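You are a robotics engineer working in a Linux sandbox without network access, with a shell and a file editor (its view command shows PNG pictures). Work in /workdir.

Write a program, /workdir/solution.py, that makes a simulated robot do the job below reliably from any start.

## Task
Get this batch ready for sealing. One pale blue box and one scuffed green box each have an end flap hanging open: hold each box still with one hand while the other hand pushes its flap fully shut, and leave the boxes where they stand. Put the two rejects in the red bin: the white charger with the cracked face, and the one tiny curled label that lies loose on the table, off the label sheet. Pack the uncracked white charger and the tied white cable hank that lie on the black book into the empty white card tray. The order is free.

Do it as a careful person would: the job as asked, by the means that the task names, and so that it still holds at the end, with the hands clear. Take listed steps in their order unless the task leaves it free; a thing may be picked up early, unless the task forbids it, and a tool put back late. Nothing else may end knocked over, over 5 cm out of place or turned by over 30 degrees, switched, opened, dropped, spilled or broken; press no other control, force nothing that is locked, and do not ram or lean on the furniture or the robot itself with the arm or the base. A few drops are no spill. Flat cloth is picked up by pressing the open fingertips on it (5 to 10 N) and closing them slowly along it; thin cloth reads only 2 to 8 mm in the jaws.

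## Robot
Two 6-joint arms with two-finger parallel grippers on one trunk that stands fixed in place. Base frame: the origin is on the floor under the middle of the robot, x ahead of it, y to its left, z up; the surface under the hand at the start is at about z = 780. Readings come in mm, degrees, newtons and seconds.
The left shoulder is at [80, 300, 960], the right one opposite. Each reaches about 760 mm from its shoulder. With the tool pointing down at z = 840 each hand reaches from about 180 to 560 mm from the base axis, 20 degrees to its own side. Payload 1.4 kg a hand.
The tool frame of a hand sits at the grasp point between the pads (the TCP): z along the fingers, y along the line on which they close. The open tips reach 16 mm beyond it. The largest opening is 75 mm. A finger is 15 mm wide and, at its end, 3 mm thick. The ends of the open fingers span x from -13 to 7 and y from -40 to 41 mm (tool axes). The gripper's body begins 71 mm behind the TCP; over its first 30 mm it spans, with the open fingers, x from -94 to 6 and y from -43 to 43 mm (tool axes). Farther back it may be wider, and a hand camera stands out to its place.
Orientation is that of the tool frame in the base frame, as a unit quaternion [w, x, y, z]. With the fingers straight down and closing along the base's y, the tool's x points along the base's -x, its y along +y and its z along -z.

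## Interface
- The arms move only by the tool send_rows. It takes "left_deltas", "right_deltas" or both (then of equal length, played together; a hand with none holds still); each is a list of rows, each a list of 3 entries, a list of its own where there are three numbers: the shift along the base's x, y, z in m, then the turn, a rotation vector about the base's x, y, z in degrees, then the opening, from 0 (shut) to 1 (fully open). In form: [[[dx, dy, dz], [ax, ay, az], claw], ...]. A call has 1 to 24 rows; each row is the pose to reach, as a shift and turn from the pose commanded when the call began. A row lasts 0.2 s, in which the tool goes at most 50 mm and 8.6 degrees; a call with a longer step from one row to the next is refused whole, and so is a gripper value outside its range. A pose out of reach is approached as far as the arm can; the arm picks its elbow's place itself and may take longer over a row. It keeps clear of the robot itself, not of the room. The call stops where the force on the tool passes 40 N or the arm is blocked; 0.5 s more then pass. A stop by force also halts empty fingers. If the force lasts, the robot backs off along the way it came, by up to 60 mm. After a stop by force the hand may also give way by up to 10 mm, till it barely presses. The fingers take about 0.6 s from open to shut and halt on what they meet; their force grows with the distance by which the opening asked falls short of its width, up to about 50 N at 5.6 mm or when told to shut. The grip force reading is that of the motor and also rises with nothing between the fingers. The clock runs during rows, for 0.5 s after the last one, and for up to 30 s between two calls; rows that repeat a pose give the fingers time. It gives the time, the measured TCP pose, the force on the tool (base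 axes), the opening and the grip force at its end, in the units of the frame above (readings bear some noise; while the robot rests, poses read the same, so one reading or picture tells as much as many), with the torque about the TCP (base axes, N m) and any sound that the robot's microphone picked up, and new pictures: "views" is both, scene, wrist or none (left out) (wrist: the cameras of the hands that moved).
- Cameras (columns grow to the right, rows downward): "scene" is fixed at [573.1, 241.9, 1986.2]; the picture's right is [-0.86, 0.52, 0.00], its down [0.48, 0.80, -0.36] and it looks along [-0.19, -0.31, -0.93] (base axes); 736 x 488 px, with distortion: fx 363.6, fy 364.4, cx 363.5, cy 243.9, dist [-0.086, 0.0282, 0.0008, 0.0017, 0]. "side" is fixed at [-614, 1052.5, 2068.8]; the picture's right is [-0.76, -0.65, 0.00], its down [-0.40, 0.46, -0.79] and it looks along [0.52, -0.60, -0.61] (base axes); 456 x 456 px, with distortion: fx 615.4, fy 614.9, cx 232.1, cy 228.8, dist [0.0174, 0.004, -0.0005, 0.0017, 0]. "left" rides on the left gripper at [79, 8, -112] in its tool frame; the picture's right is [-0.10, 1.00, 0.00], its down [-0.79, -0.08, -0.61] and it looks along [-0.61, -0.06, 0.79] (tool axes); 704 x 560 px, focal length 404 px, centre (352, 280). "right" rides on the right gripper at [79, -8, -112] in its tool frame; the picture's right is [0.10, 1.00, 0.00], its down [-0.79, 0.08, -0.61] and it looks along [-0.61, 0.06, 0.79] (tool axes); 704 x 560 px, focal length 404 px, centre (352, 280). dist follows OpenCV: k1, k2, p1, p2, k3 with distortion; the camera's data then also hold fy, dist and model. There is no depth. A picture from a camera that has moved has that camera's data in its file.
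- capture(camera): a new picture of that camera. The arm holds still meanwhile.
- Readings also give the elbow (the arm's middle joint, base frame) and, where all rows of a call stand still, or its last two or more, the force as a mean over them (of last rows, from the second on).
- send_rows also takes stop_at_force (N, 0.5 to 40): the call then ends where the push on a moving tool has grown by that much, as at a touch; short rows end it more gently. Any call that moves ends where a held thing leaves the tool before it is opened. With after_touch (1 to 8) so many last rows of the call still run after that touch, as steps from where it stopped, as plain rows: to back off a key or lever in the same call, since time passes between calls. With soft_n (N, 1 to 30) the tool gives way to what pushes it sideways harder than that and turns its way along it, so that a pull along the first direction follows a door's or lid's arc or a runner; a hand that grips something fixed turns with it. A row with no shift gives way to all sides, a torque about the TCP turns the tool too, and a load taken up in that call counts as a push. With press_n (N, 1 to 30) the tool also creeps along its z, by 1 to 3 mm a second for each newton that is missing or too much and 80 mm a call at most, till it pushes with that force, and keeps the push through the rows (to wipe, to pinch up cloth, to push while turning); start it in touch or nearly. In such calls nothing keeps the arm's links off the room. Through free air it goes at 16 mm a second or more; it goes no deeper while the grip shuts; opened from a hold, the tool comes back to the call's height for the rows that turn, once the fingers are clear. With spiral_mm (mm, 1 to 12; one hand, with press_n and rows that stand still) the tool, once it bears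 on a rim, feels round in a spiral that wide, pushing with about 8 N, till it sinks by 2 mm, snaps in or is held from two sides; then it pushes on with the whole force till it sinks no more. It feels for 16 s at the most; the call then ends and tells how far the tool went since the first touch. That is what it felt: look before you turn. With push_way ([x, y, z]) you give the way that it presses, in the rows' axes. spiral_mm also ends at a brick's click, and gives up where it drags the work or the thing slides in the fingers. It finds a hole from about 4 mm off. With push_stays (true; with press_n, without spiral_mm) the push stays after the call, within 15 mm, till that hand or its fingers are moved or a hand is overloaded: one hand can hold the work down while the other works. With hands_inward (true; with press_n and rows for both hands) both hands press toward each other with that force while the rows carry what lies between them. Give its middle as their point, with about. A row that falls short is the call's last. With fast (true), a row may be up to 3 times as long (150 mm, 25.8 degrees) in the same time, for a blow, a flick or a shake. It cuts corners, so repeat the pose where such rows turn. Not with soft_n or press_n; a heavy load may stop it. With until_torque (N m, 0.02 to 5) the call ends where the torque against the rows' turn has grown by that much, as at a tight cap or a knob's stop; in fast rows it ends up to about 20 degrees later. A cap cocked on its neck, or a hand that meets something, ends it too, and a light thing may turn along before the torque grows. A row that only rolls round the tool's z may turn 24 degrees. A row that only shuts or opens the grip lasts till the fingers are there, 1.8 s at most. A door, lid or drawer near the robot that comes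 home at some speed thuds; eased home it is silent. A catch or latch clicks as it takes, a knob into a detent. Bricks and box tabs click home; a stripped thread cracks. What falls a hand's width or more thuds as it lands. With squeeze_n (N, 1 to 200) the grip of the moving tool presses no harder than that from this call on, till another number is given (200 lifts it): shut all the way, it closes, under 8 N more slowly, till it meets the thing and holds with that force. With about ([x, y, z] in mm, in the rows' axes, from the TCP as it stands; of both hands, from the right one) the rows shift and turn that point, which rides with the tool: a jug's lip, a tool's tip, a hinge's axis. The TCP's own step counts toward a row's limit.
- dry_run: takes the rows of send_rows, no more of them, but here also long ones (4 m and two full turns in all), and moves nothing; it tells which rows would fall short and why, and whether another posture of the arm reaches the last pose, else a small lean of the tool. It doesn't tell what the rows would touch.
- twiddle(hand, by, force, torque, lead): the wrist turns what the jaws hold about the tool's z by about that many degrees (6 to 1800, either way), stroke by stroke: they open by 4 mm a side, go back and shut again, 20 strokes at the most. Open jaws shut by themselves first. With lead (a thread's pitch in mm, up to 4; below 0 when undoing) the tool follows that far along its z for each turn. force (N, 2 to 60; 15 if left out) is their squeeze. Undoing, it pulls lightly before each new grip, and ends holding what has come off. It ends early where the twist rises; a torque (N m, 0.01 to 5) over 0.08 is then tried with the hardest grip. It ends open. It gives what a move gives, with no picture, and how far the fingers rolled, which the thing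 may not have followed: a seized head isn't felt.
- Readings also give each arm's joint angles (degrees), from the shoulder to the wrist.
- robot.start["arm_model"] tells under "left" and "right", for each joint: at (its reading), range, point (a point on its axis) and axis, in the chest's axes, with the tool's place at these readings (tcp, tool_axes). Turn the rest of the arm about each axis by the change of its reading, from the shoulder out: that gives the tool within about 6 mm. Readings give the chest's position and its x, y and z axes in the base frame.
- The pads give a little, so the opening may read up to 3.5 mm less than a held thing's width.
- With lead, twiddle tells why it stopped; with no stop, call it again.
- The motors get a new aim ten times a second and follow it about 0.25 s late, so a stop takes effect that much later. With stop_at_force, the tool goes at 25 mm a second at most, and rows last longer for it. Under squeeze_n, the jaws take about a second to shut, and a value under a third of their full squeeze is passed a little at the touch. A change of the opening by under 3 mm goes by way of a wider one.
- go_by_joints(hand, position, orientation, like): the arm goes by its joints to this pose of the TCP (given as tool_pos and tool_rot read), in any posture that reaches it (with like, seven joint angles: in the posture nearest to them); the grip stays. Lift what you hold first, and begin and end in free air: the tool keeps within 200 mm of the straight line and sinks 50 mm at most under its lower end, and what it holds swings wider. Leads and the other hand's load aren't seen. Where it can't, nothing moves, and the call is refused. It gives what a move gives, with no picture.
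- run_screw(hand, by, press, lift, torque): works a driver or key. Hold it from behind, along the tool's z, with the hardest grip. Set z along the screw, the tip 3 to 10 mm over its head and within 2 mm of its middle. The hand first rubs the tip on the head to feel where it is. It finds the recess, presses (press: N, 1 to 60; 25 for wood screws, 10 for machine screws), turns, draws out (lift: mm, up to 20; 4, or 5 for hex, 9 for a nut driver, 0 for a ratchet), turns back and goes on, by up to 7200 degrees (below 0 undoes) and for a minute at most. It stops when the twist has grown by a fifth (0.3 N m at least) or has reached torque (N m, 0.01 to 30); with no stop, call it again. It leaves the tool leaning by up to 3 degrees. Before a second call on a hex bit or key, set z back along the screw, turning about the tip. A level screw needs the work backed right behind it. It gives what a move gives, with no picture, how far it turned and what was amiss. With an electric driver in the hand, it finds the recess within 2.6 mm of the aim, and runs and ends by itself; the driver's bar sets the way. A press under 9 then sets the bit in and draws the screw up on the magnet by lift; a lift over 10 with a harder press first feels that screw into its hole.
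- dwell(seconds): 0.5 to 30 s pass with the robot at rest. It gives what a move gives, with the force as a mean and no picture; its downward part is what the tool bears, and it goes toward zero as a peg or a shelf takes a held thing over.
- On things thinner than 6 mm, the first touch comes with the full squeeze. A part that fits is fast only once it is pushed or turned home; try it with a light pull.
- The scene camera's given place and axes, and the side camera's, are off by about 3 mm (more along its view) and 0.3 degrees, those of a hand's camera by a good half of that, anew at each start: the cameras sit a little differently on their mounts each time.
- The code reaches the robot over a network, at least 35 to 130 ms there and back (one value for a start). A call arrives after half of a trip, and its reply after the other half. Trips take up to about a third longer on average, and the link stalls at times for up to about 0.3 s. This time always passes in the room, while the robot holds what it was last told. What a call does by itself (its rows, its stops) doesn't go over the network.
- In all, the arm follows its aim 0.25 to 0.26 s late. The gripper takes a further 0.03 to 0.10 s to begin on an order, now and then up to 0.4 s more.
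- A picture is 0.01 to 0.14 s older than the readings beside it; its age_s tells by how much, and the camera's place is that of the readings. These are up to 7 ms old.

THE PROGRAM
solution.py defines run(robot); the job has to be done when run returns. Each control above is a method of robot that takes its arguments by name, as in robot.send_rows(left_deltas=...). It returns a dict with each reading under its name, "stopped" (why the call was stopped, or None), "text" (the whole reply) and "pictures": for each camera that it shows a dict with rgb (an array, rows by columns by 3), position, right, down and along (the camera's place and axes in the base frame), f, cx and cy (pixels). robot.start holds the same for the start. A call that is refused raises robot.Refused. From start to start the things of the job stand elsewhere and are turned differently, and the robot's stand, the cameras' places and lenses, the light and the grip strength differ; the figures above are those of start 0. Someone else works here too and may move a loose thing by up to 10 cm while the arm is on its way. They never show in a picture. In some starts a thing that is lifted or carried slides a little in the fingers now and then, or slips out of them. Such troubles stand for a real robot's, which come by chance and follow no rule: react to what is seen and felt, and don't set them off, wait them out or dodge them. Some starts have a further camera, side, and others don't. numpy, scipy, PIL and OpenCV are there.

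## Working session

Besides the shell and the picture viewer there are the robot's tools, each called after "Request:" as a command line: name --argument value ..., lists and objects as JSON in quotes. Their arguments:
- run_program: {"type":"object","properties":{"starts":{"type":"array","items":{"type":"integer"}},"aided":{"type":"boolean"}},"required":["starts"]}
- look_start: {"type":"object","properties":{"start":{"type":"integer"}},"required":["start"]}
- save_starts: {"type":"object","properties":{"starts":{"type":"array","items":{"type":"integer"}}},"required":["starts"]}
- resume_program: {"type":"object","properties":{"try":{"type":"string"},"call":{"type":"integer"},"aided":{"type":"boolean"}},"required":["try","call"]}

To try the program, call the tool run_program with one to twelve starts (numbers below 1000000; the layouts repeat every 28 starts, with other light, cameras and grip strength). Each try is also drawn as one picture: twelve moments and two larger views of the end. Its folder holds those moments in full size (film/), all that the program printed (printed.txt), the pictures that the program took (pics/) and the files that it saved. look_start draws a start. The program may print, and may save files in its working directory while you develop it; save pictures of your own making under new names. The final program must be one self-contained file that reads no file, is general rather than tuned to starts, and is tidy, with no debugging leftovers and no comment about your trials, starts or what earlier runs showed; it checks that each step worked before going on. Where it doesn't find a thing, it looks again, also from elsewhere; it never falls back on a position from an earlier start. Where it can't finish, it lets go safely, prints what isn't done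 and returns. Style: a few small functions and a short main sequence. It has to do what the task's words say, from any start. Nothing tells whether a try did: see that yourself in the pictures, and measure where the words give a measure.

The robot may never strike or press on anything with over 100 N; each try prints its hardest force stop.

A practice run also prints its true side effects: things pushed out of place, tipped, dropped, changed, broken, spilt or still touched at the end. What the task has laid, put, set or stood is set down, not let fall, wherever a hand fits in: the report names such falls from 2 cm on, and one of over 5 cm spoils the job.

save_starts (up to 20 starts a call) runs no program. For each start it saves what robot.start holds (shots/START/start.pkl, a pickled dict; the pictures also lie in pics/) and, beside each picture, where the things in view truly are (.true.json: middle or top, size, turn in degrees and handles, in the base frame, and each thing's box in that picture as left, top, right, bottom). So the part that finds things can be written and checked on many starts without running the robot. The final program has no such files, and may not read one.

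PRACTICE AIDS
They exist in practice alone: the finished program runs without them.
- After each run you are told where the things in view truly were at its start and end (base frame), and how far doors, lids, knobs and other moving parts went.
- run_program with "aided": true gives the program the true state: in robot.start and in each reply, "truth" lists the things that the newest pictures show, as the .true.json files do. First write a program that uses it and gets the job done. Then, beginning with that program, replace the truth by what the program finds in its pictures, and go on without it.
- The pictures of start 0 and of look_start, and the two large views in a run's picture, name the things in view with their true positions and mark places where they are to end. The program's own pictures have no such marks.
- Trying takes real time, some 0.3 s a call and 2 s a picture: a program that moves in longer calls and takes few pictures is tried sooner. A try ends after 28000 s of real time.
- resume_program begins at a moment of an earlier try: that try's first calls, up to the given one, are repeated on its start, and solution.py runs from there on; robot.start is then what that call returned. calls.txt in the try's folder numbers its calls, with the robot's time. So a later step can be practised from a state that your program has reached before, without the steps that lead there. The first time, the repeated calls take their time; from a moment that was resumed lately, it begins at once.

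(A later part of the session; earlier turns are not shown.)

```bash
cd /workdir; wc src/*; cat src/a_geo.py
```

```text
  252  1433 10235 src/a_geo.py
  176  1059  8702 src/b_vis.py
  214  1285 10619 src/c_est.py
  281  1954 14286 src/d_plan.py
  923  5731 43842 total
"""Shuts two box flaps, bins two rejects and packs a tray.

Lengths are in mm and angles in degrees. A pose is a pair (position, rotation matrix); a
thing's place is (x, y, yaw). Things are found by matching block models to the pictures, and
the same matches correct the arms' readings, so all plans are made in true poses.
"""
import itertools
from collections import namedtuple

import cv2
import numpy as np
from scipy.ndimage import gaussian_filter
from scipy.spatial import cKDTree
from scipy.spatial.transform import Rotation

TABLE = 780.
UP = np.array([0., 0., 1.])
SIDE = {'left': 1, 'right': -1}


class Trouble(Exception):
    """A step did not work; its job may be tried again."""


# ---------------------------------------------------------------- geometry

def rot(axes, *angles):
    """Rotation matrices for turns about successive, moving axes."""
    angles = np.stack(np.broadcast_arrays(*angles), -1).astype(float)
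    matrices = Rotation.from_euler(axes.upper(), angles.reshape(-1, len(axes)), degrees=True)
    return matrices.as_matrix().reshape(angles.shape[:-1] + (3, 3))


def turn(vector):
    return Rotation.from_rotvec(vector, degrees=True).as_matrix()


def inverse(axes):
    return np.swapaxes(axes, -1, -2)


def turn_between(a, b):
    return Rotation.from_matrix(b @ inverse(a)).as_rotvec(degrees=True)


def apply(matrices, vectors):
    return (matrices @ np.asarray(vectors, float)[..., None])[..., 0]


def wrap(angle, period=360):
    return (angle + period / 2) % period - period / 2


def norm(vectors):
    return np.linalg.norm(vectors, axis=-1)


def grid(*axes):
    return np.stack(np.meshgrid(*axes, indexing='ij'), -1).reshape(-1, len(axes)).astype(float)


def span(limit, step):
    count = int(limit / step + 1e-6)
    return np.arange(-count, count + 1) * float(step)


def azimuth(vector):
    return np.degrees(np.arctan2(vector[..., 1], vector[..., 0]))


# ---------------------------------------------------------------- the things, as blocks

# Tones are (brightness, blueness, redness). A colour gives weights under which it stands out
# by about 1, its tone beside the table's, and how far that tone may stray.
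WHITE = (.9, 1.5, 0), (.6, .21, -.05), (1.1, .2, .2)
BLACK = (-.5, 3.2, 0), (-.5, .23, -.06), (.7, .2, .2)
BLUE = (.25, 1.25, -1.9), (.6, .35, -.2), (1.5, .25, .15)
GREEN = (.2, -1.3, -1.5), (.3, -.42, -.26), (1.5, .35, .2)
RED = (0, 0, 1.3), (-.3, -.2, .8), (1.5, .5, .5)
PINK = (-.7, 0, 2.5), (0, .1, .25), (1.5, .4, .4)

Block = namedtuple('Block', 'centre half axes colour dip', defaults=[0])
Flap = namedtuple('Flap', 'hinge length sense colour tab')


def block(x, y, z, colour=None, hinge=(0, 0, 0), angle=0):
    """A block over the given ranges (one number: from -n to n), turned about a hinge along x."""
    low, high = np.array([(-r, r) if np.isscalar(r) else r for r in (x, y, z)], float).T
    axes = rot('x', angle)
    return Block(hinge + axes @ ((low + high) / 2), (high - low) / 2, axes, colour)


def label_half(sense, angle):
    def piece(x, y, colour):
        return block(x, sorted(sense * np.array(y)), 0, colour, (0, 0, 0), angle)
    return [piece(6, (0, 9), WHITE), piece(5, (7, 8), PINK),
            piece((-5, -4), (0, 8), PINK), piece((4, 5), (0, 8), PINK)]


CHARGER = [block(22.3, 25.3, (.7, 25.3), WHITE), block((-10.5, -8.5), (-44, -28), (12, 14), WHITE),
           block((8.5, 10.5), (-44, -28), (12, 14), WHITE)]
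SHAPES = {
    'blue box': [block(41.5, 66.5, (0, 61), BLUE)],
    'green box': [block(58.5, 75.5, (1.5, 35), GREEN), block(58.5, (-44.5, -4.5), (35, 35), WHITE)],
    'book': [block(74.4, 105.2, (1.5, 12.6), BLACK)],
    'tray': [block(54.5, 61, (0, 27), WHITE)],
    'bin': [block(73, 115, (0, 125), RED)._replace(dip=60)],
    'charger': CHARGER,
    'cracked charger': CHARGER,
    'hank': [block(10.5, (-42, -6), (1, 15), WHITE), block(10.5, (6, 42), (1, 15), WHITE)],
    'label': label_half(1, 0) + label_half(-1, -64),
}
FLAPS = {'blue box': Flap((0, -66.5, 0), 60, 1, WHITE, 13),
         'green box': Flap((0, -75.5, 34.5), 33.7, -1, GREEN, 0)}
HANGING = 50.
SUPPORTS = {'book': 13, 'tray': 2, 'bin': 4}
# What the hands keep clear of, where that differs from what the cameras see.
SOLIDS = {
    'book': [block(75, 105, (-20, 8))],
    'tray': [block(x, 67, (-20, 27)) for x in ((-60, -52), (52, 60))]
            + [block(60, y, (-20, 27)) for y in ((-67, -59), (59, 67))],
    'bin': [block(x, 117, (-20, 125)) for x in ((-78, -68), (68, 78))]
           + [block(x, (-119, -108), (0, 125)) for x in ((-78, -56), (56, 78))]
           + [block(78, (99, 117), (-20, 125)), block(78, (-119, -107), (-20, 67))],
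    'label': [],
}
ROOM = [block(2000, 2000, (0, TABLE - 5)), block((-100, 180), 430, (TABLE, 900))]


def shape(name, flap_angle=HANGING):
    if name not in FLAPS or flap_angle < 1:
        return SHAPES[name]
    hinge, length, sense, colour, tab = FLAPS[name]
    half, hung = SHAPES[name][0].half[0] - 1.5, (colour, hinge, sense * flap_angle)
    flap = [block(half, .3, sorted((0, sense * length)), *hung)]
    return SHAPES[name] + flap + [block(half - 2, (0, tab), (length, length), *hung)] * (tab > 0)


def size(name):
    """Half width, half length and height of a thing."""
    return np.max([abs(b.centre) + abs(b.axes) @ b.half for b in SHAPES[name]], 0)


def placed(blocks, place, base=TABLE):
    axes = rot('z', place[2])
    return [b._replace(centre=axes @ b.centre + (*place[:2], base), axes=axes @ b.axes) for b in blocks]


def distance(points, b):
    """Signed distance of points from a block."""
    over = abs((points - b.centre) @ b.axes) - b.half
    return norm(np.maximum(over, 0)) + np.minimum(over.max(-1), 0)


def edges(b, spacing):
    """Short pieces of a block's edges: middle, half of the piece, and the two faces' normals."""
    pieces = []
    for k, s, t in itertools.product(range(3), (-1, 1), (-1, 1)):
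        along, one, two = np.roll(np.eye(3), -k, 0) * [[1], [s], [t]]
        count = int(np.ceil(2 * b.half[k] / spacing)) if b.half[k] > 2 else 0
        for i in range(count):
            middle = (one + two + along * ((2 * i + 1) / count - 1)) * b.half
            middle[2] -= b.dip * ((k, s, t) == (0, -1, 1))
            pieces.append((middle, along * b.half / count, one, two))
    return np.array(pieces).transpose(1, 0, 2)


def hidden(points, eye, b):
    """Whether a block lies between the eye and each point."""
    start = (eye - b.centre) @ b.axes
    ray = (points - eye) @ b.axes + 1e-9
    cuts = (np.array([-1, 1])[:, None, None] * np.maximum(b.half - 1, .01) - start) / ray
    enter, leave = cuts.min(0).max(-1), cuts.max(0).min(-1)
    return (enter < leave) & (enter < .99) & (leave > 0)


# ---------------------------------------------------------------- the arms

DOWN = np.diag([-1., 1., -1.])
WRIST = np.array([-44.2, 0., -166.1])
TIP = np.array([2., 0., 16.])
UPPER_ARM, FOREARM, NECK = 264., 252.2, 74.


def root(hand):
    return np.array([60., 300. * SIDE[hand], 960.])


def facing(heading, tilt=0, lean=0):
    """The tool's axes when it points down, is tilted toward a heading and leans along its jaws."""
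    return rot('zxy', heading, lean, -np.asarray(tilt)) @ DOWN


def arm_coords(hand, position, axes):
    """The wrist's bearing, radius and height, then its pitch, yaw and roll."""
    wrist = position + axes @ WRIST - root(hand)
    bearing = azimuth(wrist)
    angles = Rotation.from_matrix(rot('z', -bearing) @ axes @ DOWN).as_euler('YXZ', degrees=True)
    return np.concatenate([np.stack([bearing, norm(wrist[..., :2]), wrist[..., 2]], -1),
                           angles * (-1, 1, 1)], -1)


def arm_pose(hand, coords):
    bearing, radius, height, pitch, yaw, roll = np.asarray(coords, float).T
    axes = rot('z', bearing) @ rot('yxz', -pitch, yaw, roll) @ DOWN
    wrist = apply(rot('z', bearing), np.stack([radius, 0 * radius, height], -1))
    return root(hand) + wrist - axes @ WRIST, axes


def arm_plane(coords):
    """Distance from shoulder to neck, and the slopes of upper arm and forearm from upright."""
    pitch = np.radians(coords[..., 3])
    out, up = coords[..., 1] - 20 - NECK * np.sin(pitch), coords[..., 2] + NECK * np.cos(pitch)
    reach = np.hypot(out, up)
    bend = np.arccos(np.clip((reach ** 2 - UPPER_ARM ** 2 - FOREARM ** 2) / (2 * UPPER_ARM * FOREARM), -1, 1))
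    upper = np.arctan2(out, up) - np.arctan2(FOREARM * np.sin(bend), UPPER_ARM + FOREARM * np.cos(bend))
    return reach, np.degrees(upper), np.degrees(upper + bend)


def slack(coords):
    """How far, in degrees or mm, the arm stays from its nearest limit."""
    reach, upper, fore = arm_plane(coords)
    return np.min([512 - reach, 150 - (fore - upper), 87 - abs(166.2 - coords[..., 3] - fore),
                   85 - abs(coords[..., 4]), 116 - abs(coords[..., 5]), 110 - abs(coords[..., 0])], 0)


def joint_lines(hand, position, axes):
    """A point on each joint's axis, and that axis, from the shoulder out."""
    coords = arm_coords(hand, position, axes)
    plane = rot('z', coords[..., 0])
    neck = plane @ rot('y', -coords[..., 3])
    shoulder, wrist = root(hand) + 20 * plane[..., 0], position + axes @ WRIST
    elbow = shoulder + UPPER_ARM * (plane @ rot('y', arm_plane(coords)[1]))[..., 2]
    return [(root(hand), UP), (shoulder, plane[..., 1]), (elbow, plane[..., 1]),
            (wrist + NECK * neck[..., 2], plane[..., 1]), (wrist, neck[..., 0]), (wrist, axes[..., 2])]


def finger_sections(depths):
    """Rear edge, front edge and thickness of a finger at these depths along the tool's z."""
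    return zip(depths, np.interp(depths, (-55, -25, 0, 16), (-95, -44, -18, -4)),
               np.full(len(depths), 6.), np.interp(depths, (-55, -25, -3, 16), (26, 15.5, 6.5, 3.3)))


def hand_hulls(width):
    """Corners of the convex parts of the hand that its own camera sees."""
    fingers = [np.array([(x, side * (width / 2 + y), z) for z, *xs, thick in finger_sections(depths)
                         for x in xs for y in (0, thick)])
               for depths in ((17, -10), (-10, -55)) for side in (-1, 1)]
    return fingers + [grid((-95, 6), (-width / 2 - 26, width / 2 + 26), (-55, -70)),
                      grid((-95, 7), (-46, 46), (-62, -100))]
```

```bash
cd /workdir; cat src/b_vis.py
```

```text
# ---------------------------------------------------------------- pictures

class Picture:
    """A picture as (brightness, blueness, redness) with its camera's pose and lens."""

    def __init__(self, data):
        self.position = np.array(data['position'], float)
        self.axes = np.array([data[k] for k in ('right', 'down', 'along')], float).T
        self.focal = np.array([data['f'], data.get('fy', data['f'])])
        self.centre = np.array([data['cx'], data['cy']])
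        self.dist = data.get('dist', np.zeros(5))
        red, green, blue = np.log(data['rgb'].astype(np.float32) + 10).transpose(2, 0, 1)
        tones = np.dstack([(red + green + blue) / 3, blue - (red + green) / 2, red - green])
        self.tones = cv2.GaussianBlur(tones, (0, 0), .6)

    def balance(self):
        """Takes the table's tone as zero."""
        table = self.at(grid(np.arange(300, 900, 8), span(550, 8), [TABLE]))
        table = table[np.isfinite(table[:, 0])]
        if len(table) > 20:
            self.tones -= np.median(table[table[:, 1] < np.percentile(table[:, 1], 60)], 0)
        return self

    def project(self, points):
        seen = (points - self.position) @ self.axes
        depth = np.maximum(seen[..., 2], 1e-3)
        x, y = np.clip(seen[..., 0] / depth, -2, 2), np.clip(seen[..., 1] / depth, -2, 2)
        k1, k2, p1, p2, k3 = self.dist
        r = x * x + y * y
        gain = 1 + r * (k1 + r * (k2 + r * k3)) + 2 * (p1 * y + p2 * x)
        return self.centre + self.focal * np.stack([x * gain + p2 * r, y * gain + p1 * r], -1)

    def sample(self, pixels):
        """Tones at these pixels; nan where the picture shows nothing."""
        flat = pixels.reshape(-1, 2).astype(np.float32) - .5
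        sheet = np.resize(flat, (len(flat) // 2048 + 1, 2048, 2))
        tones = cv2.remap(self.tones, sheet, None, cv2.INTER_LINEAR, borderValue=(np.nan,) * 3)
        return tones.reshape(-1, 3)[:len(flat)].reshape(pixels.shape[:-1] + (3,))

    def at(self, points):
        return self.sample(self.project(points))

    def blank(self, points, margin):
        """Blanks out the part of the picture that these points cover."""
        hull = cv2.convexHull(self.project(points).astype(np.int32))
        mask = cv2.fillConvexPoly(np.zeros(self.tones.shape[:2], np.uint8), hull, 1)
        self.tones[cv2.polylines(mask, [hull], True, 1, 2 * margin) > 0] = np.nan

    def pixel_size(self, point):
        return norm(point - self.position) / self.focal[0]


def match(tones, colour):
    return np.exp(-(((tones - colour[..., 1, :]) / colour[..., 2, :]) ** 2).sum(-1))


def probes(blocks, gap):
    """Pairs of points just inside and outside the blocks' free edges, with normals and colour."""
    found = []
    for b in blocks:
        middle, piece, one, two = edges(b, np.sqrt(blocks[0].half[:2].max()) * 2)
        keep = abs(piece @ b.axes[2]) < .99 * norm(piece)
        for other in blocks:
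            if not np.allclose(other.axes, b.axes):
                keep &= distance(middle @ b.axes.T + b.centre, other) > other.half[0] / 20
        inner = middle - (one + two) * np.minimum(gap, b.half)
        outer = middle + (one + two) * gap
        turned = np.stack([inner, outer, one, two], 1) @ b.axes.T + np.outer((1, 1, 0, 0), b.centre)
        found.append(np.concatenate([turned, np.tile(b.colour, (len(middle), 1, 1))], 1)[keep])
    return np.concatenate(found)


def likeness(picture, pairs, places, base):
    """How well, up to 1, the outline of a thing shows at each of these places."""
    (inner, outer, one, two), colour = pairs[:, :4].transpose(1, 0, 2), pairs[:, 4:]
    axes = rot('z', places[:, 2])
    origin = np.c_[places[:, :2], np.broadcast_to(base, len(places))][:, None]
    sight = (picture.position - origin) @ axes - (inner + outer) / 2
    outline = ((sight * one).sum(-1) > 0) != ((sight * two).sum(-1) > 0)
    inside, outside = (picture.at(p @ axes.transpose(0, 2, 1) + origin) for p in (inner, outer))
    shows = np.tanh(2.5 * ((inside - outside) * colour[:, 0]).sum(-1)) * (.4 + .6 * match(inside, colour))
    return (np.nan_to_num(shows, nan=.15) * outline).sum(1) / outline.sum(1)


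def climb(score, seeds, steps, rounds=3):
    """Moves each seed to its best neighbour a few times; gives seeds and scores, best first."""
    moves = grid(*[(0, -1, 1)] * len(steps)) * steps
    for _ in range(rounds):
        tried = seeds[:, None] + moves
        scores = score(tried.reshape(-1, len(steps))).reshape(len(seeds), -1)
        seeds = tried[np.arange(len(seeds)), scores.argmax(1)]
    order = np.argsort(-scores.max(1))
    return seeds[order], scores.max(1)[order]


def spots(picture, name, area, base, step):
    """The likeliest middles of a thing in an area (x0, x1, y0, y1): where its colour stands out."""
    xs, ys = np.arange(area[0], area[1] + 1, step), np.arange(area[2], area[3] + 1, step)
    points = grid(xs, ys, [0])
    points[:, 2] = base(points) + size(name)[2] / 2
    colour, tones = np.array(SHAPES[name][0].colour), picture.at(points)
    tone = (tones @ colour[0] * match(tones, colour)).reshape(len(xs), len(ys))
    shown = np.isfinite(tone)

    def blurred(width):
        weight = gaussian_filter(shown.astype(float), width / step)
        return gaussian_filter(np.nan_to_num(tone), width / step) / np.maximum(weight, .05)

    width = np.sqrt(size(name)[:2].prod())
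    return points[np.argsort((blurred(1.5 * width) - blurred(.5 * width)).ravel()), :2]


def anywhere(points):
    return np.ones(len(points), bool)


def locate(picture, name, area, base, flap_angle=HANGING, allowed=anywhere):
    """The best place for a thing in an area, and its likeness there."""
    blocks, radius = shape(name, flap_angle), norm(size(name)[:2])
    finest = picture.pixel_size(np.array([np.mean(area[:2]), np.mean(area[2:]), TABLE]))
    gap = max(np.sqrt(size(name)[:2].min()) * .9, finest)

    def score(places):
        return likeness(picture, pairs, places, base(places))

    middles = spots(picture, name, area, base, gap)
    middles = middles[allowed(middles)][:600]
    yaws = np.arange(-180, 180, np.degrees(1.5 * gap / radius))
    places = np.c_[np.repeat(middles, len(yaws), 0), np.tile(yaws, len(middles))]
    if not len(places):
        return np.zeros(3), 0
    pairs = probes(blocks, gap)
    scores = np.concatenate([score(part) for part in np.array_split(places, len(places) // 2000 + 1)])
    seeds = places[np.argsort(-scores)[:300]]
    for count, part in ((100, .6), (30, .35), (8, .2), (1, .1)):
        pairs = probes(blocks, max(gap * part, finest))
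        seeds, scores = climb(score, seeds, np.array([1, 1, np.degrees(1 / radius)]) * gap * part * .7)
        distinct = np.sort(np.unique((seeds / (gap, gap, 30)).round(), axis=0, return_index=True)[1])
        seeds, scores = seeds[distinct[:count]], scores[distinct[:count]]
    return seeds[0], scores[0]


def specks(picture, area):
    """Small pale spots on bare table, the clearest first."""
    points = grid(np.arange(area[0], area[1], 2), np.arange(area[2], area[3], 2), [TABLE + 2])
    pale = np.nan_to_num(picture.at(points) @ (1, 1, 1))
    points, pale = points[pale > .1], pale[pale > .1]
    for offset in apply(rot('z', np.arange(0, 360, 30)), (16, 0, 0)):
        around = np.nan_to_num(picture.at(points + offset), nan=1)
        keep = (pale - around @ (1, 1, 1) > .15) & (norm(around[:, 1:]) < .13)
        points, pale = points[keep], pale[keep]
    found = []
    for point in points[np.argsort(-pale), :2]:
        if all(norm(point - other) > 20 for other in found):
            found.append(point)
    return found


def stacks(picture, known):
    """Blocks round the sealed boxes: where columns of box colour stand outside the known blocks."""
    found, xs, ys = [], np.arange(250, 1000, 5), span(700, 5)
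    floor = grid(xs, ys, [TABLE])
    free = np.min([distance(floor + 5 * UP, b) for b in known], 0) > 25
    for colour, height in ((BLUE, 122), (GREEN, 74)):
        column = np.min([match(picture.at(floor + z * UP), np.array(colour))
                         for z in np.linspace(10, height, 4)], 0)
        mask = ((column > .3) & free).reshape(len(xs), len(ys)).astype(np.uint8)
        mask = cv2.morphologyEx(mask, cv2.MORPH_OPEN, np.ones((3, 3)))
        mask = cv2.morphologyEx(mask, cv2.MORPH_CLOSE, np.ones((15, 15)))
        for contour in cv2.findContours(mask, cv2.RETR_EXTERNAL, cv2.CHAIN_APPROX_SIMPLE)[0]:
            middle, sides, yaw = cv2.minAreaRect(np.float32(contour[:, 0, ::-1] * 5 + (xs[0], ys[0])))
            if min(sides) > 40:
                found += placed([block(sides[0] / 2 + 8, sides[1] / 2 + 8, (0, height))], (*middle, yaw))
    return found
```

```bash
cd /workdir; cat src/c_est.py
```

```text
# ---------------------------------------------------------------- what is known

LANDMARKS = ('blue box', 'green box', 'book', 'tray', 'bin')
# Spread of an arm's errors: joint offsets, shift and tilt of its base, then a turn and a shift
# that hold only near the present pose.
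ARM_SPREAD = (2, 2, 2, 2.5, 2.5, 3.5, 8, 8, 6, .5, .5, .3, .3, .3, 1.2, 1.2, 1.2)
SCENE_SPREAD = (.3, .3, .3, 3, 3, 5)
# Edges of an open finger, with y counted from its pad.
FINGER_EDGES = np.array([[(5.1, 3.5, 15), (5.1, 5.9, 2.3)], [(5.1, 6.5, -2.7), (4.1, 11.7, -16.7)],
                         [(4.1, 15.4, -24.7), (4.1, 21.2, -38.7)], [(-5.9, .5, 16.3), (-15.9, .3, 4.3)],
                         [(-18.9, .5, 1.3), (-35.9, 1.8, -15.7)]])
RACK_EDGES = np.array([[(4.1, -30, -62.4), (4.1, -20, -62.4)], [(4.1, -35.1, -66.7), (4.1, -35.2, -71.7)]])


def outline(name):
    """Five points on each short piece of a thing's edges."""
    middle, piece = np.concatenate([edges(b, 20)[:2] + [[b.centre], [0 * UP]] for b in SHAPES[name]], 1)
    distinct = np.unique((middle / 3).round(), axis=0, return_index=True)[1]
    return np.linspace(middle - .8 * piece, middle + .8 * piece, 5, axis=1)[distinct]


OUTLINES = {name: outline(name) for name in LANDMARKS}


def corrected(hand, pose, error):
    """The true pose of a hand that reads this pose."""
    position, axes = pose
    lines = [(root(hand), np.r_[error[9:11], 0])]
    lines += [(point, axis * angle) for (point, axis), angle in zip(joint_lines(hand, *pose), error)]
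    for point, vector in reversed(lines):
        spin = turn(vector)
        position, axes = point + apply(spin, position - point), spin @ axes
    return position + error[6:9] + error[14:17], turn(error[11:14]) @ axes


def across(pixels):
    """Unit normals, in the picture, of pieces of edge."""
    along = pixels[..., -1, :] - pixels[..., 0, :]
    return (along[..., ::-1] * (-1, 1) / (norm(along)[..., None] + 1e-9))[..., None, :]


def edge_strength(picture, pixels, gap):
    normal = across(pixels) * gap
    step = (picture.sample(pixels + normal) - picture.sample(pixels - normal)).mean(-2)
    return norm(step * (1, 2, 2))


def mount_shift(hand, picture):
    """How far a hand's camera sits from its given place, by a picture of its open fingers."""
    side = SIDE[hand]
    ends = np.concatenate([(FINGER_EDGES + (0, 37.5, 0)) * (1, s, 1) for s in (-1, 1)]
                          + [(RACK_EDGES + (0, 37.5, 0)) * (1, side, 1)])
    points = np.linspace(ends[:, 0], ends[:, 1], 6, axis=1)

    def score(shifts):
        strength = edge_strength(picture, picture.project(points - shifts[:, None, None]), gap)
        return np.nan_to_num(strength / (strength + .3)).sum(1) - .004 * norm(shifts) ** 2

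    seeds = grid(*[span(4, 2)] * 3)
    for step, gap, count in ((1, 4, 20), (.4, 2, 5), (.15, 1.2, 1)):
        seeds = climb(score, seeds, np.full(3, step))[0][:count]
    return seeds[0]


class World:
    """The places of things and the errors of arms and scene camera, in one Kalman filter."""

    def __init__(self):
        spreads = {'left': ARM_SPREAD, 'right': ARM_SPREAD, 'scene': SCENE_SPREAD,
                   **dict.fromkeys(LANDMARKS, (12, 12, 4))}
        ends = np.cumsum([len(s) for s in spreads.values()])
        self.slot = {name: np.arange(end - len(s), end) for (name, s), end in zip(spreads.items(), ends)}
        self.spread = np.concatenate(list(spreads.values()))
        self.state, self.cov = np.zeros(ends[-1]), np.diag(self.spread ** 2)
        self.places, self.bases, self.stacks = {}, {}, []
        self.flaps = dict.fromkeys(FLAPS, HANGING)

    def forget(self, index, keep=0.):
        """Lets entries of the state lose part or all of their certainty."""
        self.cov[index] *= keep
        self.cov[:, index] *= keep
        self.cov[index, index] += (1 - keep ** 2) * self.spread[index] ** 2

    def arm_moved(self, hand, before, after):
        way = norm(after[0] - before[0]) / 200 + norm(turn_between(before[1], after[1])) / 50
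        self.state[self.slot[hand][11:]] *= np.exp(-way)
        self.forget(self.slot[hand][11:], np.exp(-way))

    def put(self, name, place, base=TABLE):
        self.places[name], self.bases[name] = np.array(place), base
        if name in LANDMARKS:
            self.state[self.slot[name]] = place
            self.forget(self.slot[name])

    def point(self, name, local=(0, 0, 0)):
        """A point of a thing, given in its own axes."""
        x, y, yaw = self.places[name]
        return np.asarray(local) @ rot('z', yaw).T + (x, y, self.bases[name])

    def blocks(self, name):
        return placed(shape(name, self.flaps.get(name, 0)), self.places[name], self.bases[name])

    def covers(self, name, points, margin=0):
        """Whether points lie over a thing's footprint."""
        if name not in self.places:
            return np.zeros(len(points), bool)
        local = np.c_[points[:, :2] - self.places[name][:2], points[:, 0] * 0] @ rot('z', self.places[name][2])
        return (abs(local[:, :2]) < size(name)[:2] + margin).all(1)

    def support(self, points):
        """The height of what a small thing would lie on at these points."""
        return TABLE + sum(rise * self.covers(name, points) for name, rise in SUPPORTS.items())

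    def obstacles(self):
        """Blocks to stay clear of. What the fingertips may come down on is set a little lower."""
        found = ROOM + self.stacks
        for name, place in self.places.items():
            blocks = SOLIDS.get(name, shape(name, self.flaps.get(name, 0)))
            found = found + placed(blocks, place, self.bases[name])
        return found

    def true_pose(self, hand, reading):
        return corrected(hand, reading, self.state[self.slot[hand]])

    def reading(self, hand, pose):
        """What a hand reads in a true pose."""
        position, axes = pose
        for _ in range(3):
            reached = self.true_pose(hand, (position, axes))
            position, axes = position + pose[0] - reached[0], pose[1] @ inverse(reached[1]) @ axes
        return position, axes

    def visible_edges(self, picture):
        """For each landmark, the pieces of edge that the picture should show."""
        everything = [b for name in self.places for b in self.blocks(name)] + self.stacks
        pieces = {}
        for name in (n for n in LANDMARKS if n in self.places):
            points = self.point(name, OUTLINES[name])
            pixels = picture.project(points)
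            shown = np.isfinite(picture.sample(pixels)).all((1, 2)) & (norm(pixels[:, 0] - pixels[:, 4]) > 3)
            shown &= (points[:, 2] - picture.position) @ picture.axes[:, 2] > 30
            shown &= ~np.any([hidden(points[:, 2], picture.position, b) for b in everything], 0)
            pieces[name] = OUTLINES[name][shown]
        return pieces

    def observe(self, picture, camera, aim):
        """Matches the landmarks' edges in a picture. aim gives its camera's pose for an error."""
        def pixels(state):
            picture.position, picture.axes = aim(state[self.slot[camera]])
            points = [np.zeros((0, 5, 3))]
            for name, local in pieces.items():
                x, y, yaw = state[self.slot[name]]
                points.append(local @ rot('z', yaw).T + (x, y, TABLE))
            return picture.project(np.concatenate(points))

        def slopes(state):
            result, here = np.zeros((len(pixels(state)), 2, len(state))), pixels(state)[:, 2]
            for i in np.concatenate([self.slot[name] for name in (camera,) + LANDMARKS]):
                result[..., i] = (pixels(state + 1e-3 * (np.arange(len(state)) == i))[:, 2] - here) / 1e-3
            return result

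        state, share = self.state, 0
        for stage in range(3):
            picture.position, picture.axes = aim(state[self.slot[camera]])
            pieces = self.visible_edges(picture)
            if len(pixels(state)) < 8:
                break
            slope = slopes(state)
            if stage == 0:
                spread = np.median(np.sqrt(np.einsum('nij,jk,nik->n', slope, self.cov, slope)))
                if spread > 6:
                    state = state + rough_fit(picture, pixels(state), slope, self.cov, spread)
                continue
            for reach in ((min(2 * spread + 3, 10), 5), (4, 3))[stage - 1]:
                state, cov, share = self.fine_fit(picture, pixels(state), slope, state, reach)
        if share > .4:
            self.state, self.cov = state, cov
            self.places.update({n: state[self.slot[n]] for n in LANDMARKS if n in self.places})
        picture.position, picture.axes = aim(self.state[self.slot[camera]])
        return share > .4

    def fine_fit(self, picture, pixels, slope, state, reach):
        """One robust filter step toward the strongest edges within reach; also the share that fits."""
        offsets, normal = span(reach, .25), across(pixels)
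        strength = np.nan_to_num(edge_strength(picture, pixels + offsets[:, None, None, None] * normal, 1))
        best = (strength * np.exp(-.5 * (offsets[:, None] / reach) ** 2)).argmax(0)
        trust = strength.max(0) ** 2 / (strength.max(0) ** 2 + .02)
        slope = (normal @ slope)[:, 0]
        wanted = offsets[best] + slope @ (state - self.state)
        for _ in range(4):
            miss = wanted - slope @ (state - self.state)
            weight = .5 * trust / (1 + (3 * miss / reach) ** 2)
            cov = np.linalg.inv(np.linalg.inv(self.cov) + slope.T @ (slope * weight[:, None]))
            state = self.state + cov @ slope.T @ (weight * wanted)
        return state, (cov + cov.T) / 2, np.mean((abs(miss) < 1.5) & (trust > .3))


def rough_fit(picture, pixels, slope, cov, spread):
    """The change of state, among random ones, that lays the most pieces on edges."""
    scale = np.linalg.cholesky(cov)
    modes = scale @ np.linalg.svd(slope.reshape(-1, len(cov)) @ scale, full_matrices=False)[2][:6].T
    rng = np.random.default_rng(0)
    draws = rng.normal(size=(12000, 6)) * 1.3
    for gap in (8, 5, 3):
        scores = []
        for part in np.array_split(draws, len(draws) // 1000):
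            shifts = np.einsum('nij,dj->dni', slope @ modes, part)[:, :, None]
            strength = edge_strength(picture, pixels[:, ::4] + shifts, gap)
            scores.append(np.nan_to_num(strength / (strength + .3), nan=.25).sum(1) - .15 * norm(part) ** 2)
        best = draws[np.argsort(-np.concatenate(scores))[:40]]
        draws = np.r_[best, np.repeat(best, 100, 0) + rng.normal(size=(4000, 6)) * min(gap / spread, .5)]
    return modes @ best[0]
```

```bash
cd /workdir; cat src/d_plan.py
```

```text
# ---------------------------------------------------------------- planning

# A plan holds poses from high above down to the goal, and the opening to come down with.
Plan = namedtuple('Plan', 'poses width cost')
# A held thing: its name, and its origin and axes in the tool frame.
Load = namedtuple('Load', 'name origin axes')
PAD = np.array([-1., 0., 6.])
GRIP_WIDTH = {'charger': 46, 'cracked charger': 46, 'hank': 18, 'label': 0}


def corners(name):
    return np.concatenate([grid(*[np.linspace(-h, h, 2 + int(h / 12)) for h in b.half]) @ b.axes.T + b.centre
                           for b in SHAPES[name] if b.colour is not PINK])


def hand_balls(width, load=None):
    """The hand, and what it holds, as centres and radii in the tool frame."""
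    fingers = [(x, side * (width / 2 + y), z, 0)
               for z, rear, front, thick in finger_sections((16, 9, 1, -8, -17, -26, -36, -46, -55))
               for x in np.linspace(rear, front, 2 + int((front - rear) / 24))
               for side in (-1, 1) for y in (0, thick)]
    balls = np.concatenate([
        fingers, grid(np.linspace(-91, 2, 7), np.linspace(-1, 1, 7) * (width / 2 + 22), [-62], [6]),
        grid(np.linspace(-87, -2, 6), span(38, 19), (-76, -94), [9]),
        grid([-44], [0], (-115, -145, -175), [34]), grid((5, 25, 45, 65), [0], [-117], [11]),
        [(84, 0, -119, 19)]])
    balls[:, 3] += .03 * (16 - balls[:, 2])
    if load:
        held = corners(load.name) @ load.axes.T + load.origin
        balls = np.r_[balls, np.c_[held, np.zeros(len(held))]]
    return balls[:, :3], balls[:, 3]


def body_balls(hand, positions, axes, balls):
    """The hand's balls at these poses, with wrist and forearm."""
    (_, _), (_, _), (elbow, _), (neck, _), (wrist, ahead), _ = joint_lines(hand, positions, axes)
    arm = np.stack([wrist + 75 * ahead, wrist + 35 * ahead, *np.linspace(neck, elbow, 6)], 1)
    return (np.concatenate([balls[0] @ inverse(axes) + positions[:, None], arm], 1),
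            np.r_[balls[1], np.full(8, 42.)])


def clearance(hand, positions, axes, balls, obstacles, other=None):
    """The room, up to 30 mm, that the arm has at each pose, also from the other arm's balls."""
    centres, radii = body_balls(hand, positions, axes, balls)
    room = np.full(centres.shape[:2], 30.) + radii
    for b in obstacles:
        near = (centres[..., 2] < b.centre[2] + abs(b.axes[2]) @ b.half + room)
        room[near] = np.minimum(room[near], distance(centres[near], b))
    if other is not None:
        gaps, index = cKDTree(other[0]).query(centres, distance_upper_bound=130)
        room = np.minimum(room, gaps - np.r_[other[1], 0][index] - 15)
    return (room - radii).min(1)


def within_reach(hand, coords):
    """The same arm coordinates, drawn in as far as the arm's length asks."""
    coords, pitch = np.array(coords), np.radians(coords[..., 3])
    level = np.sqrt(np.maximum(496 ** 2 - (coords[..., 2] + NECK * np.cos(pitch)) ** 2, 0))
    coords[..., 1] = np.minimum(coords[..., 1], level + 20 + NECK * np.sin(pitch))
    return coords


def way_in(hand, positions, axes, heights, upright):
    """Poses at these heights over goals: straight above them up to a height, then drawn back."""
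    back = axes[..., 2] * (1, 1, 0)
    poses = []
    for height in heights:
        pose = positions + height * UP - back * max(height - upright, 0), axes
        poses.append(arm_pose(hand, within_reach(hand, arm_coords(hand, *pose))) if height > upright else pose)
    return poses


def choose(world, hand, stages, cost, room):
    """The cheapest way through the stages, counting the arm's limits and tight room.

    stages(index) gives poses, the goal last, and room(index) the clearance, for some candidates.
    """
    index = np.arange(len(cost))
    index = index[np.isfinite(cost) & (slack(arm_coords(hand, *stages(index)[-1])) > -20)]
    best, lowest = None, np.inf
    if len(index):
        goal = stages(index)[-1]
        spare = slack(arm_coords(hand, *world.reading(hand, goal)))
        cost = (cost[index] + 12 * np.exp(-spare / 6))[spare > 0]
        index, cost = index[spare > 0][np.argsort(cost)], np.sort(cost)
    for first in range(0, min(len(index), 6000), 100):
        batch = index[first:first + 100]
        if cost[first] > lowest:
            break
        spare = np.min([slack(arm_coords(hand, *world.reading(hand, pose))) for pose in stages(batch)], 0)
        free = room(batch)
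        total = np.where((free > 0) & (spare > 0), cost[first:first + 100] + 30 * np.exp(-free / 3), np.inf)
        if total.min() < lowest:
            best, lowest = batch[total.argmin()], total.min()
    if best is None:
        raise Trouble('the %s hand has no way there' % hand)
    return best, lowest


def plan_descent(arm, positions, axes, cost, width, heights, upright, obstacles=None, other=None):
    """The best of these goals to come down to from above."""
    world, balls = arm.world, hand_balls(width, arm.load)
    obstacles = world.obstacles() if obstacles is None else obstacles

    def stages(index):
        return way_in(arm.hand, positions[index], axes[index], heights, upright)

    def room(index):
        return np.min([clearance(arm.hand, *pose, balls, obstacles, other) for pose in stages(index)], 0)

    cost = cost + .03 * norm(turn_between(arm.pose[1], axes))
    best, cost = choose(world, arm.hand, stages, cost, room)
    return Plan([(p[0], a[0]) for p, a in stages([best])], width, cost)


def plan_view(arm, target, twist=0, tilt=10, away=110):
    """A pose from which the hand's camera looks down on a point."""
    bearing = azimuth(target - root(arm.hand))
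    twists, tilts, aways = grid(span(80, 10), np.arange(0, 51, 5), np.arange(70, 260, 15)).T
    axes = facing(bearing + twists, tilts)
    positions = target - axes[..., 2] * aways[:, None]
    cost = .1 * abs(twists - twist) + .15 * abs(tilts - tilt) + .05 * abs(aways - away)
    tall = [b._replace(half=b.half + 25) for b in arm.world.obstacles()]
    return plan_descent(arm, positions, axes, cost, 75, (0,), 0, tall).poses[0]


def plan_grasp(arm, name, tilt_wanted):
    """A grasp from above, across the thing's width, or across the label's curl."""
    world, flat = arm.world, name == 'label'
    flips, tilts, leans = grid((0, 180), np.arange(-20, 56, 5), span(16, 4)).T
    axes = facing(world.places[name][2] + flips + 90 * (not flat), tilts, leans)
    middle = world.point(name, (0, -1.5, 0) if flat else (0, 0, size(name)[2] / 2))
    positions = middle - axes @ (TIP if flat else PAD)
    cost = .25 * abs(tilts - tilt_wanted) + (1 + flat) * .7 * abs(leans)
    plans = []
    for gap, price in ((20, 0), (12, 5)):
        width = GRIP_WIDTH[name] + gap
        tips = grid((-4, 6), (-width / 2 - 2, width / 2 + 2), [16]) @ inverse(axes) + positions[:, None]
        lift = np.maximum(world.bases[name] + (1 if flat else 3) - tips[..., 2].min(1), 0)
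        try:
            plans.append(plan_descent(arm, positions + lift[:, None] * UP, axes, cost + price, width,
                                      (95, size(name)[2] + 14, size(name)[2] / 2, 0), 42))
        except Trouble as trouble:
            failure = trouble
    if not plans:
        raise failure
    return min(plans, key=lambda plan: plan.cost)


def tray_spots(world, name):
    """Headings in the tray's axes, points for the thing's middle, and what each costs."""
    first = not any(world.covers('tray', place[None])[0] for other, place in world.places.items()
                    if other in GRIP_WIDTH)
    quarter, skew, along, aside = grid((0, 90, 180, 270), span(12, 6), span(8, 8), span(39, 3)).T
    points = apply(rot('z', quarter), np.c_[along, aside, 0 * aside])
    cost = .2 * abs(skew) + .1 * abs(along) - 1.5 * abs(aside) * first
    return quarter + skew, points, np.where(abs(aside) > 5, cost, np.inf)


def bin_spots():
    """Headings in the bin's axes, points for the gripper's middle, and what each costs."""
    quarter, skew, x, y, drop = grid((0, 90, 180, 270), span(20, 10), span(10, 10), span(60, 15), (0, 14, 34)).T
    return quarter + skew, np.c_[x, y, drop], .1 * abs(skew) + .1 * abs(x) + .03 * abs(y) + 2 * drop


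def plan_set_down(arm, container):
    """A pose that sets the held thing on the floor of the tray or the bin."""
    world, load, deep = arm.world, arm.load, container == 'bin'
    headings, points, costs = bin_spots() if deep else tray_spots(world, load.name)
    slants = grid(np.arange(-10, 41, 10), span(16, 16)) if deep else grid(np.arange(0, 56, 5), span(30, 10))
    spot, slant = grid(np.flatnonzero(np.isfinite(costs)), np.arange(len(slants))).astype(int).T
    axes = facing(world.places[container][2] + headings[spot], *slants[slant].T)
    width = GRIP_WIDTH[load.name] + (16 if load.name == 'label' else 7)
    held = corners(load.name) @ load.axes.T + load.origin
    middle = (held.min(0) + held.max(0)) / 2
    positions = world.point(container, points[spot]) - axes @ ((-44, 0, -45) if deep else middle)
    tips = grid((-4, 6), (-width / 2 - 3, width / 2 + 3), [17.5])
    lowest = (axes[:, 2] @ np.r_[held, tips].T).min(1)
    positions[:, 2] = TABLE + SUPPORTS[container] + points[spot, 2] - lowest
    fall = axes[:, 2] @ middle - lowest - size(load.name)[2] / 2
    cost = costs[spot] + fall * (.5 if deep else 1.2) + .1 * abs(slants[slant, 1])
    rim = size(container)[2]
    heights = (rim + 25, rim - 20, 70, 35, 0) if deep else (95, rim + 10, rim / 2, 0)
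    return plan_descent(arm, positions, axes, cost, width, heights, 75 if deep else 42)


def tilt_for(world, hand, container):
    """About the least tilt of the tool with which the hand reaches into a container."""
    tilts = np.arange(0, 51, 5)
    target = world.point(container, (0, 0, 20))
    axes = facing(azimuth(target - root(hand)), tilts)
    short = slack(arm_coords(hand, target - axes @ PAD, axes)) < 25
    return 0 if container == 'bin' else min(5 * short.sum(), 45)


def flap_track(name, angles):
    """Where, in a box's axes, a fingertip bears on the flap as it stands at these angles."""
    hinge, length, sense = FLAPS[name][:3]
    radius, below = (length, 12) if sense > 0 else (length - 8, 0)
    return hinge + apply(rot('x', sense * np.asarray(angles)), (0, 0, sense * radius)) - below * UP


def plan_push(arm, name):
    """A way for the shut fingers to go tip first along the flap's arc, from above to shut."""
    world, balls = arm.world, hand_balls(0)
    inward = rot('z', world.places[name][2])[:, 1]
    twists, tilts, leans, aside = grid(span(90, 10), np.arange(0, 56, 5), span(40, 10), span(15, 15)).T
    axes = facing(azimuth(inward) + twists, tilts, leans)
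    fingers = balls[0][balls[1] < 1.3]
    forward = inward @ axes @ fingers.T
    lead = forward[:, fingers[:, 2] > 15].max(1) - forward[:, fingers[:, 2] < -5].max(1)
    offset = aside[:, None] * np.cross(inward, UP) - axes @ TIP - 3 * inward
    track = world.point(name, flap_track(name, np.linspace(HANGING + 18, 0, 9)))
    start = track[0] - 8 * inward
    obstacles = [b for b in world.obstacles() if not any(
        np.allclose(b.centre, part.centre) for part in world.blocks(name)[1:])]

    def stages(index):
        return (way_in(arm.hand, start + offset[index], axes[index], (70, 0), 0)
                + [(point + offset[index], axes[index]) for point in track])

    def room(index):
        poses = stages(index)
        poses = [poses[0], poses[1], poses[6], (poses[-1][0] - 7 * inward, poses[-1][1])]
        return np.min([clearance(arm.hand, *pose, balls, obstacles) for pose in poses], 0)

    cost = 3 * np.maximum(3 - lead, 0) + .03 * abs(twists) + .08 * abs(leans) + .1 * abs(aside) + .05 * tilts
    best, cost = choose(world, arm.hand, stages, cost + .03 * norm(turn_between(arm.pose[1], axes)), room)
    return Plan([(p[0], a[0]) for p, a in stages([best])], 0, cost)


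def swept(hand, plan):
    """The balls that an arm fills along a plan."""
    poses = plan.poses[:2] + plan.poses[2::4]
    centres, radii = body_balls(hand, *map(np.array, zip(*poses)), hand_balls(plan.width))
    return centres.reshape(-1, 3), np.tile(radii, len(poses))


def plan_hold(arm, name, other):
    """A pose with both fingertips on a box's top, clear of the other arm."""
    half_x, half_y, top = size(name)
    headings, tilts, x, y = grid(np.arange(0, 360, 15), np.arange(0, 51, 5), span(half_x - 24, 17),
                                 span(half_y - 24, 14)).T
    axes = facing(headings, tilts)
    positions = arm.world.point(name, np.c_[x, y, np.full(len(x), top + 7)]) - axes @ (5, 0, 16)
    return plan_descent(arm, positions, axes, .1 * tilts + .1 * abs(x) + .03 * abs(y), 24, (65, 0), 0,
                        other=other)


def plan_route(arm, goal, width, other):
    """The lowest way over everything from the present pose to a goal, in steps of one row."""
    hand, balls, obstacles = arm.hand, hand_balls(width, arm.load), arm.world.obstacles()
    ends = np.array([arm_coords(hand, *arm.pose), arm_coords(hand, *goal)])
    best, widest = None, -np.inf
    for level in (None, 0, 40, 80, 130, 190):
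        over = ends.copy()
        if level is not None:
            over[:, 2] = max(ends[:, 2].min() + level, min(ends[:, 2].max(), 150))
            over[:, 2] = np.maximum(over[:, 2], ends[:, 2])
            over = within_reach(hand, over)
        turns = [ends[0], *over, ends[1]]
        coords = np.concatenate([rows_between(hand, a, b) for a, b in zip(turns, turns[1:])])
        positions, axes = arm_pose(hand, coords)
        away = np.minimum(norm(positions - arm.pose[0]), norm(positions - goal[0]))
        room = (clearance(hand, positions, axes, balls, obstacles, other) - np.minimum(away / 4 - 4, 22)).min()
        room = min(room, slack(coords).min() - min(slack(ends).min(), 4) + 3)
        if room > widest:
            best, widest = (positions, axes), room
        if room > 0:
            break
    if widest < -12:
        raise Trouble('the %s hand finds no free way' % hand)
    return best


def rows_between(hand, a, b):
    positions, axes = arm_pose(hand, np.linspace(a, b, 41))
    steps = max(norm(np.diff(positions, axis=0)).max() / 32, norm(turn_between(axes[:-1], axes[1:])).max() / 6.5)
    return np.linspace(a, b, int(np.ceil(40 * steps - 1e-6)) + 1)[1:]
```

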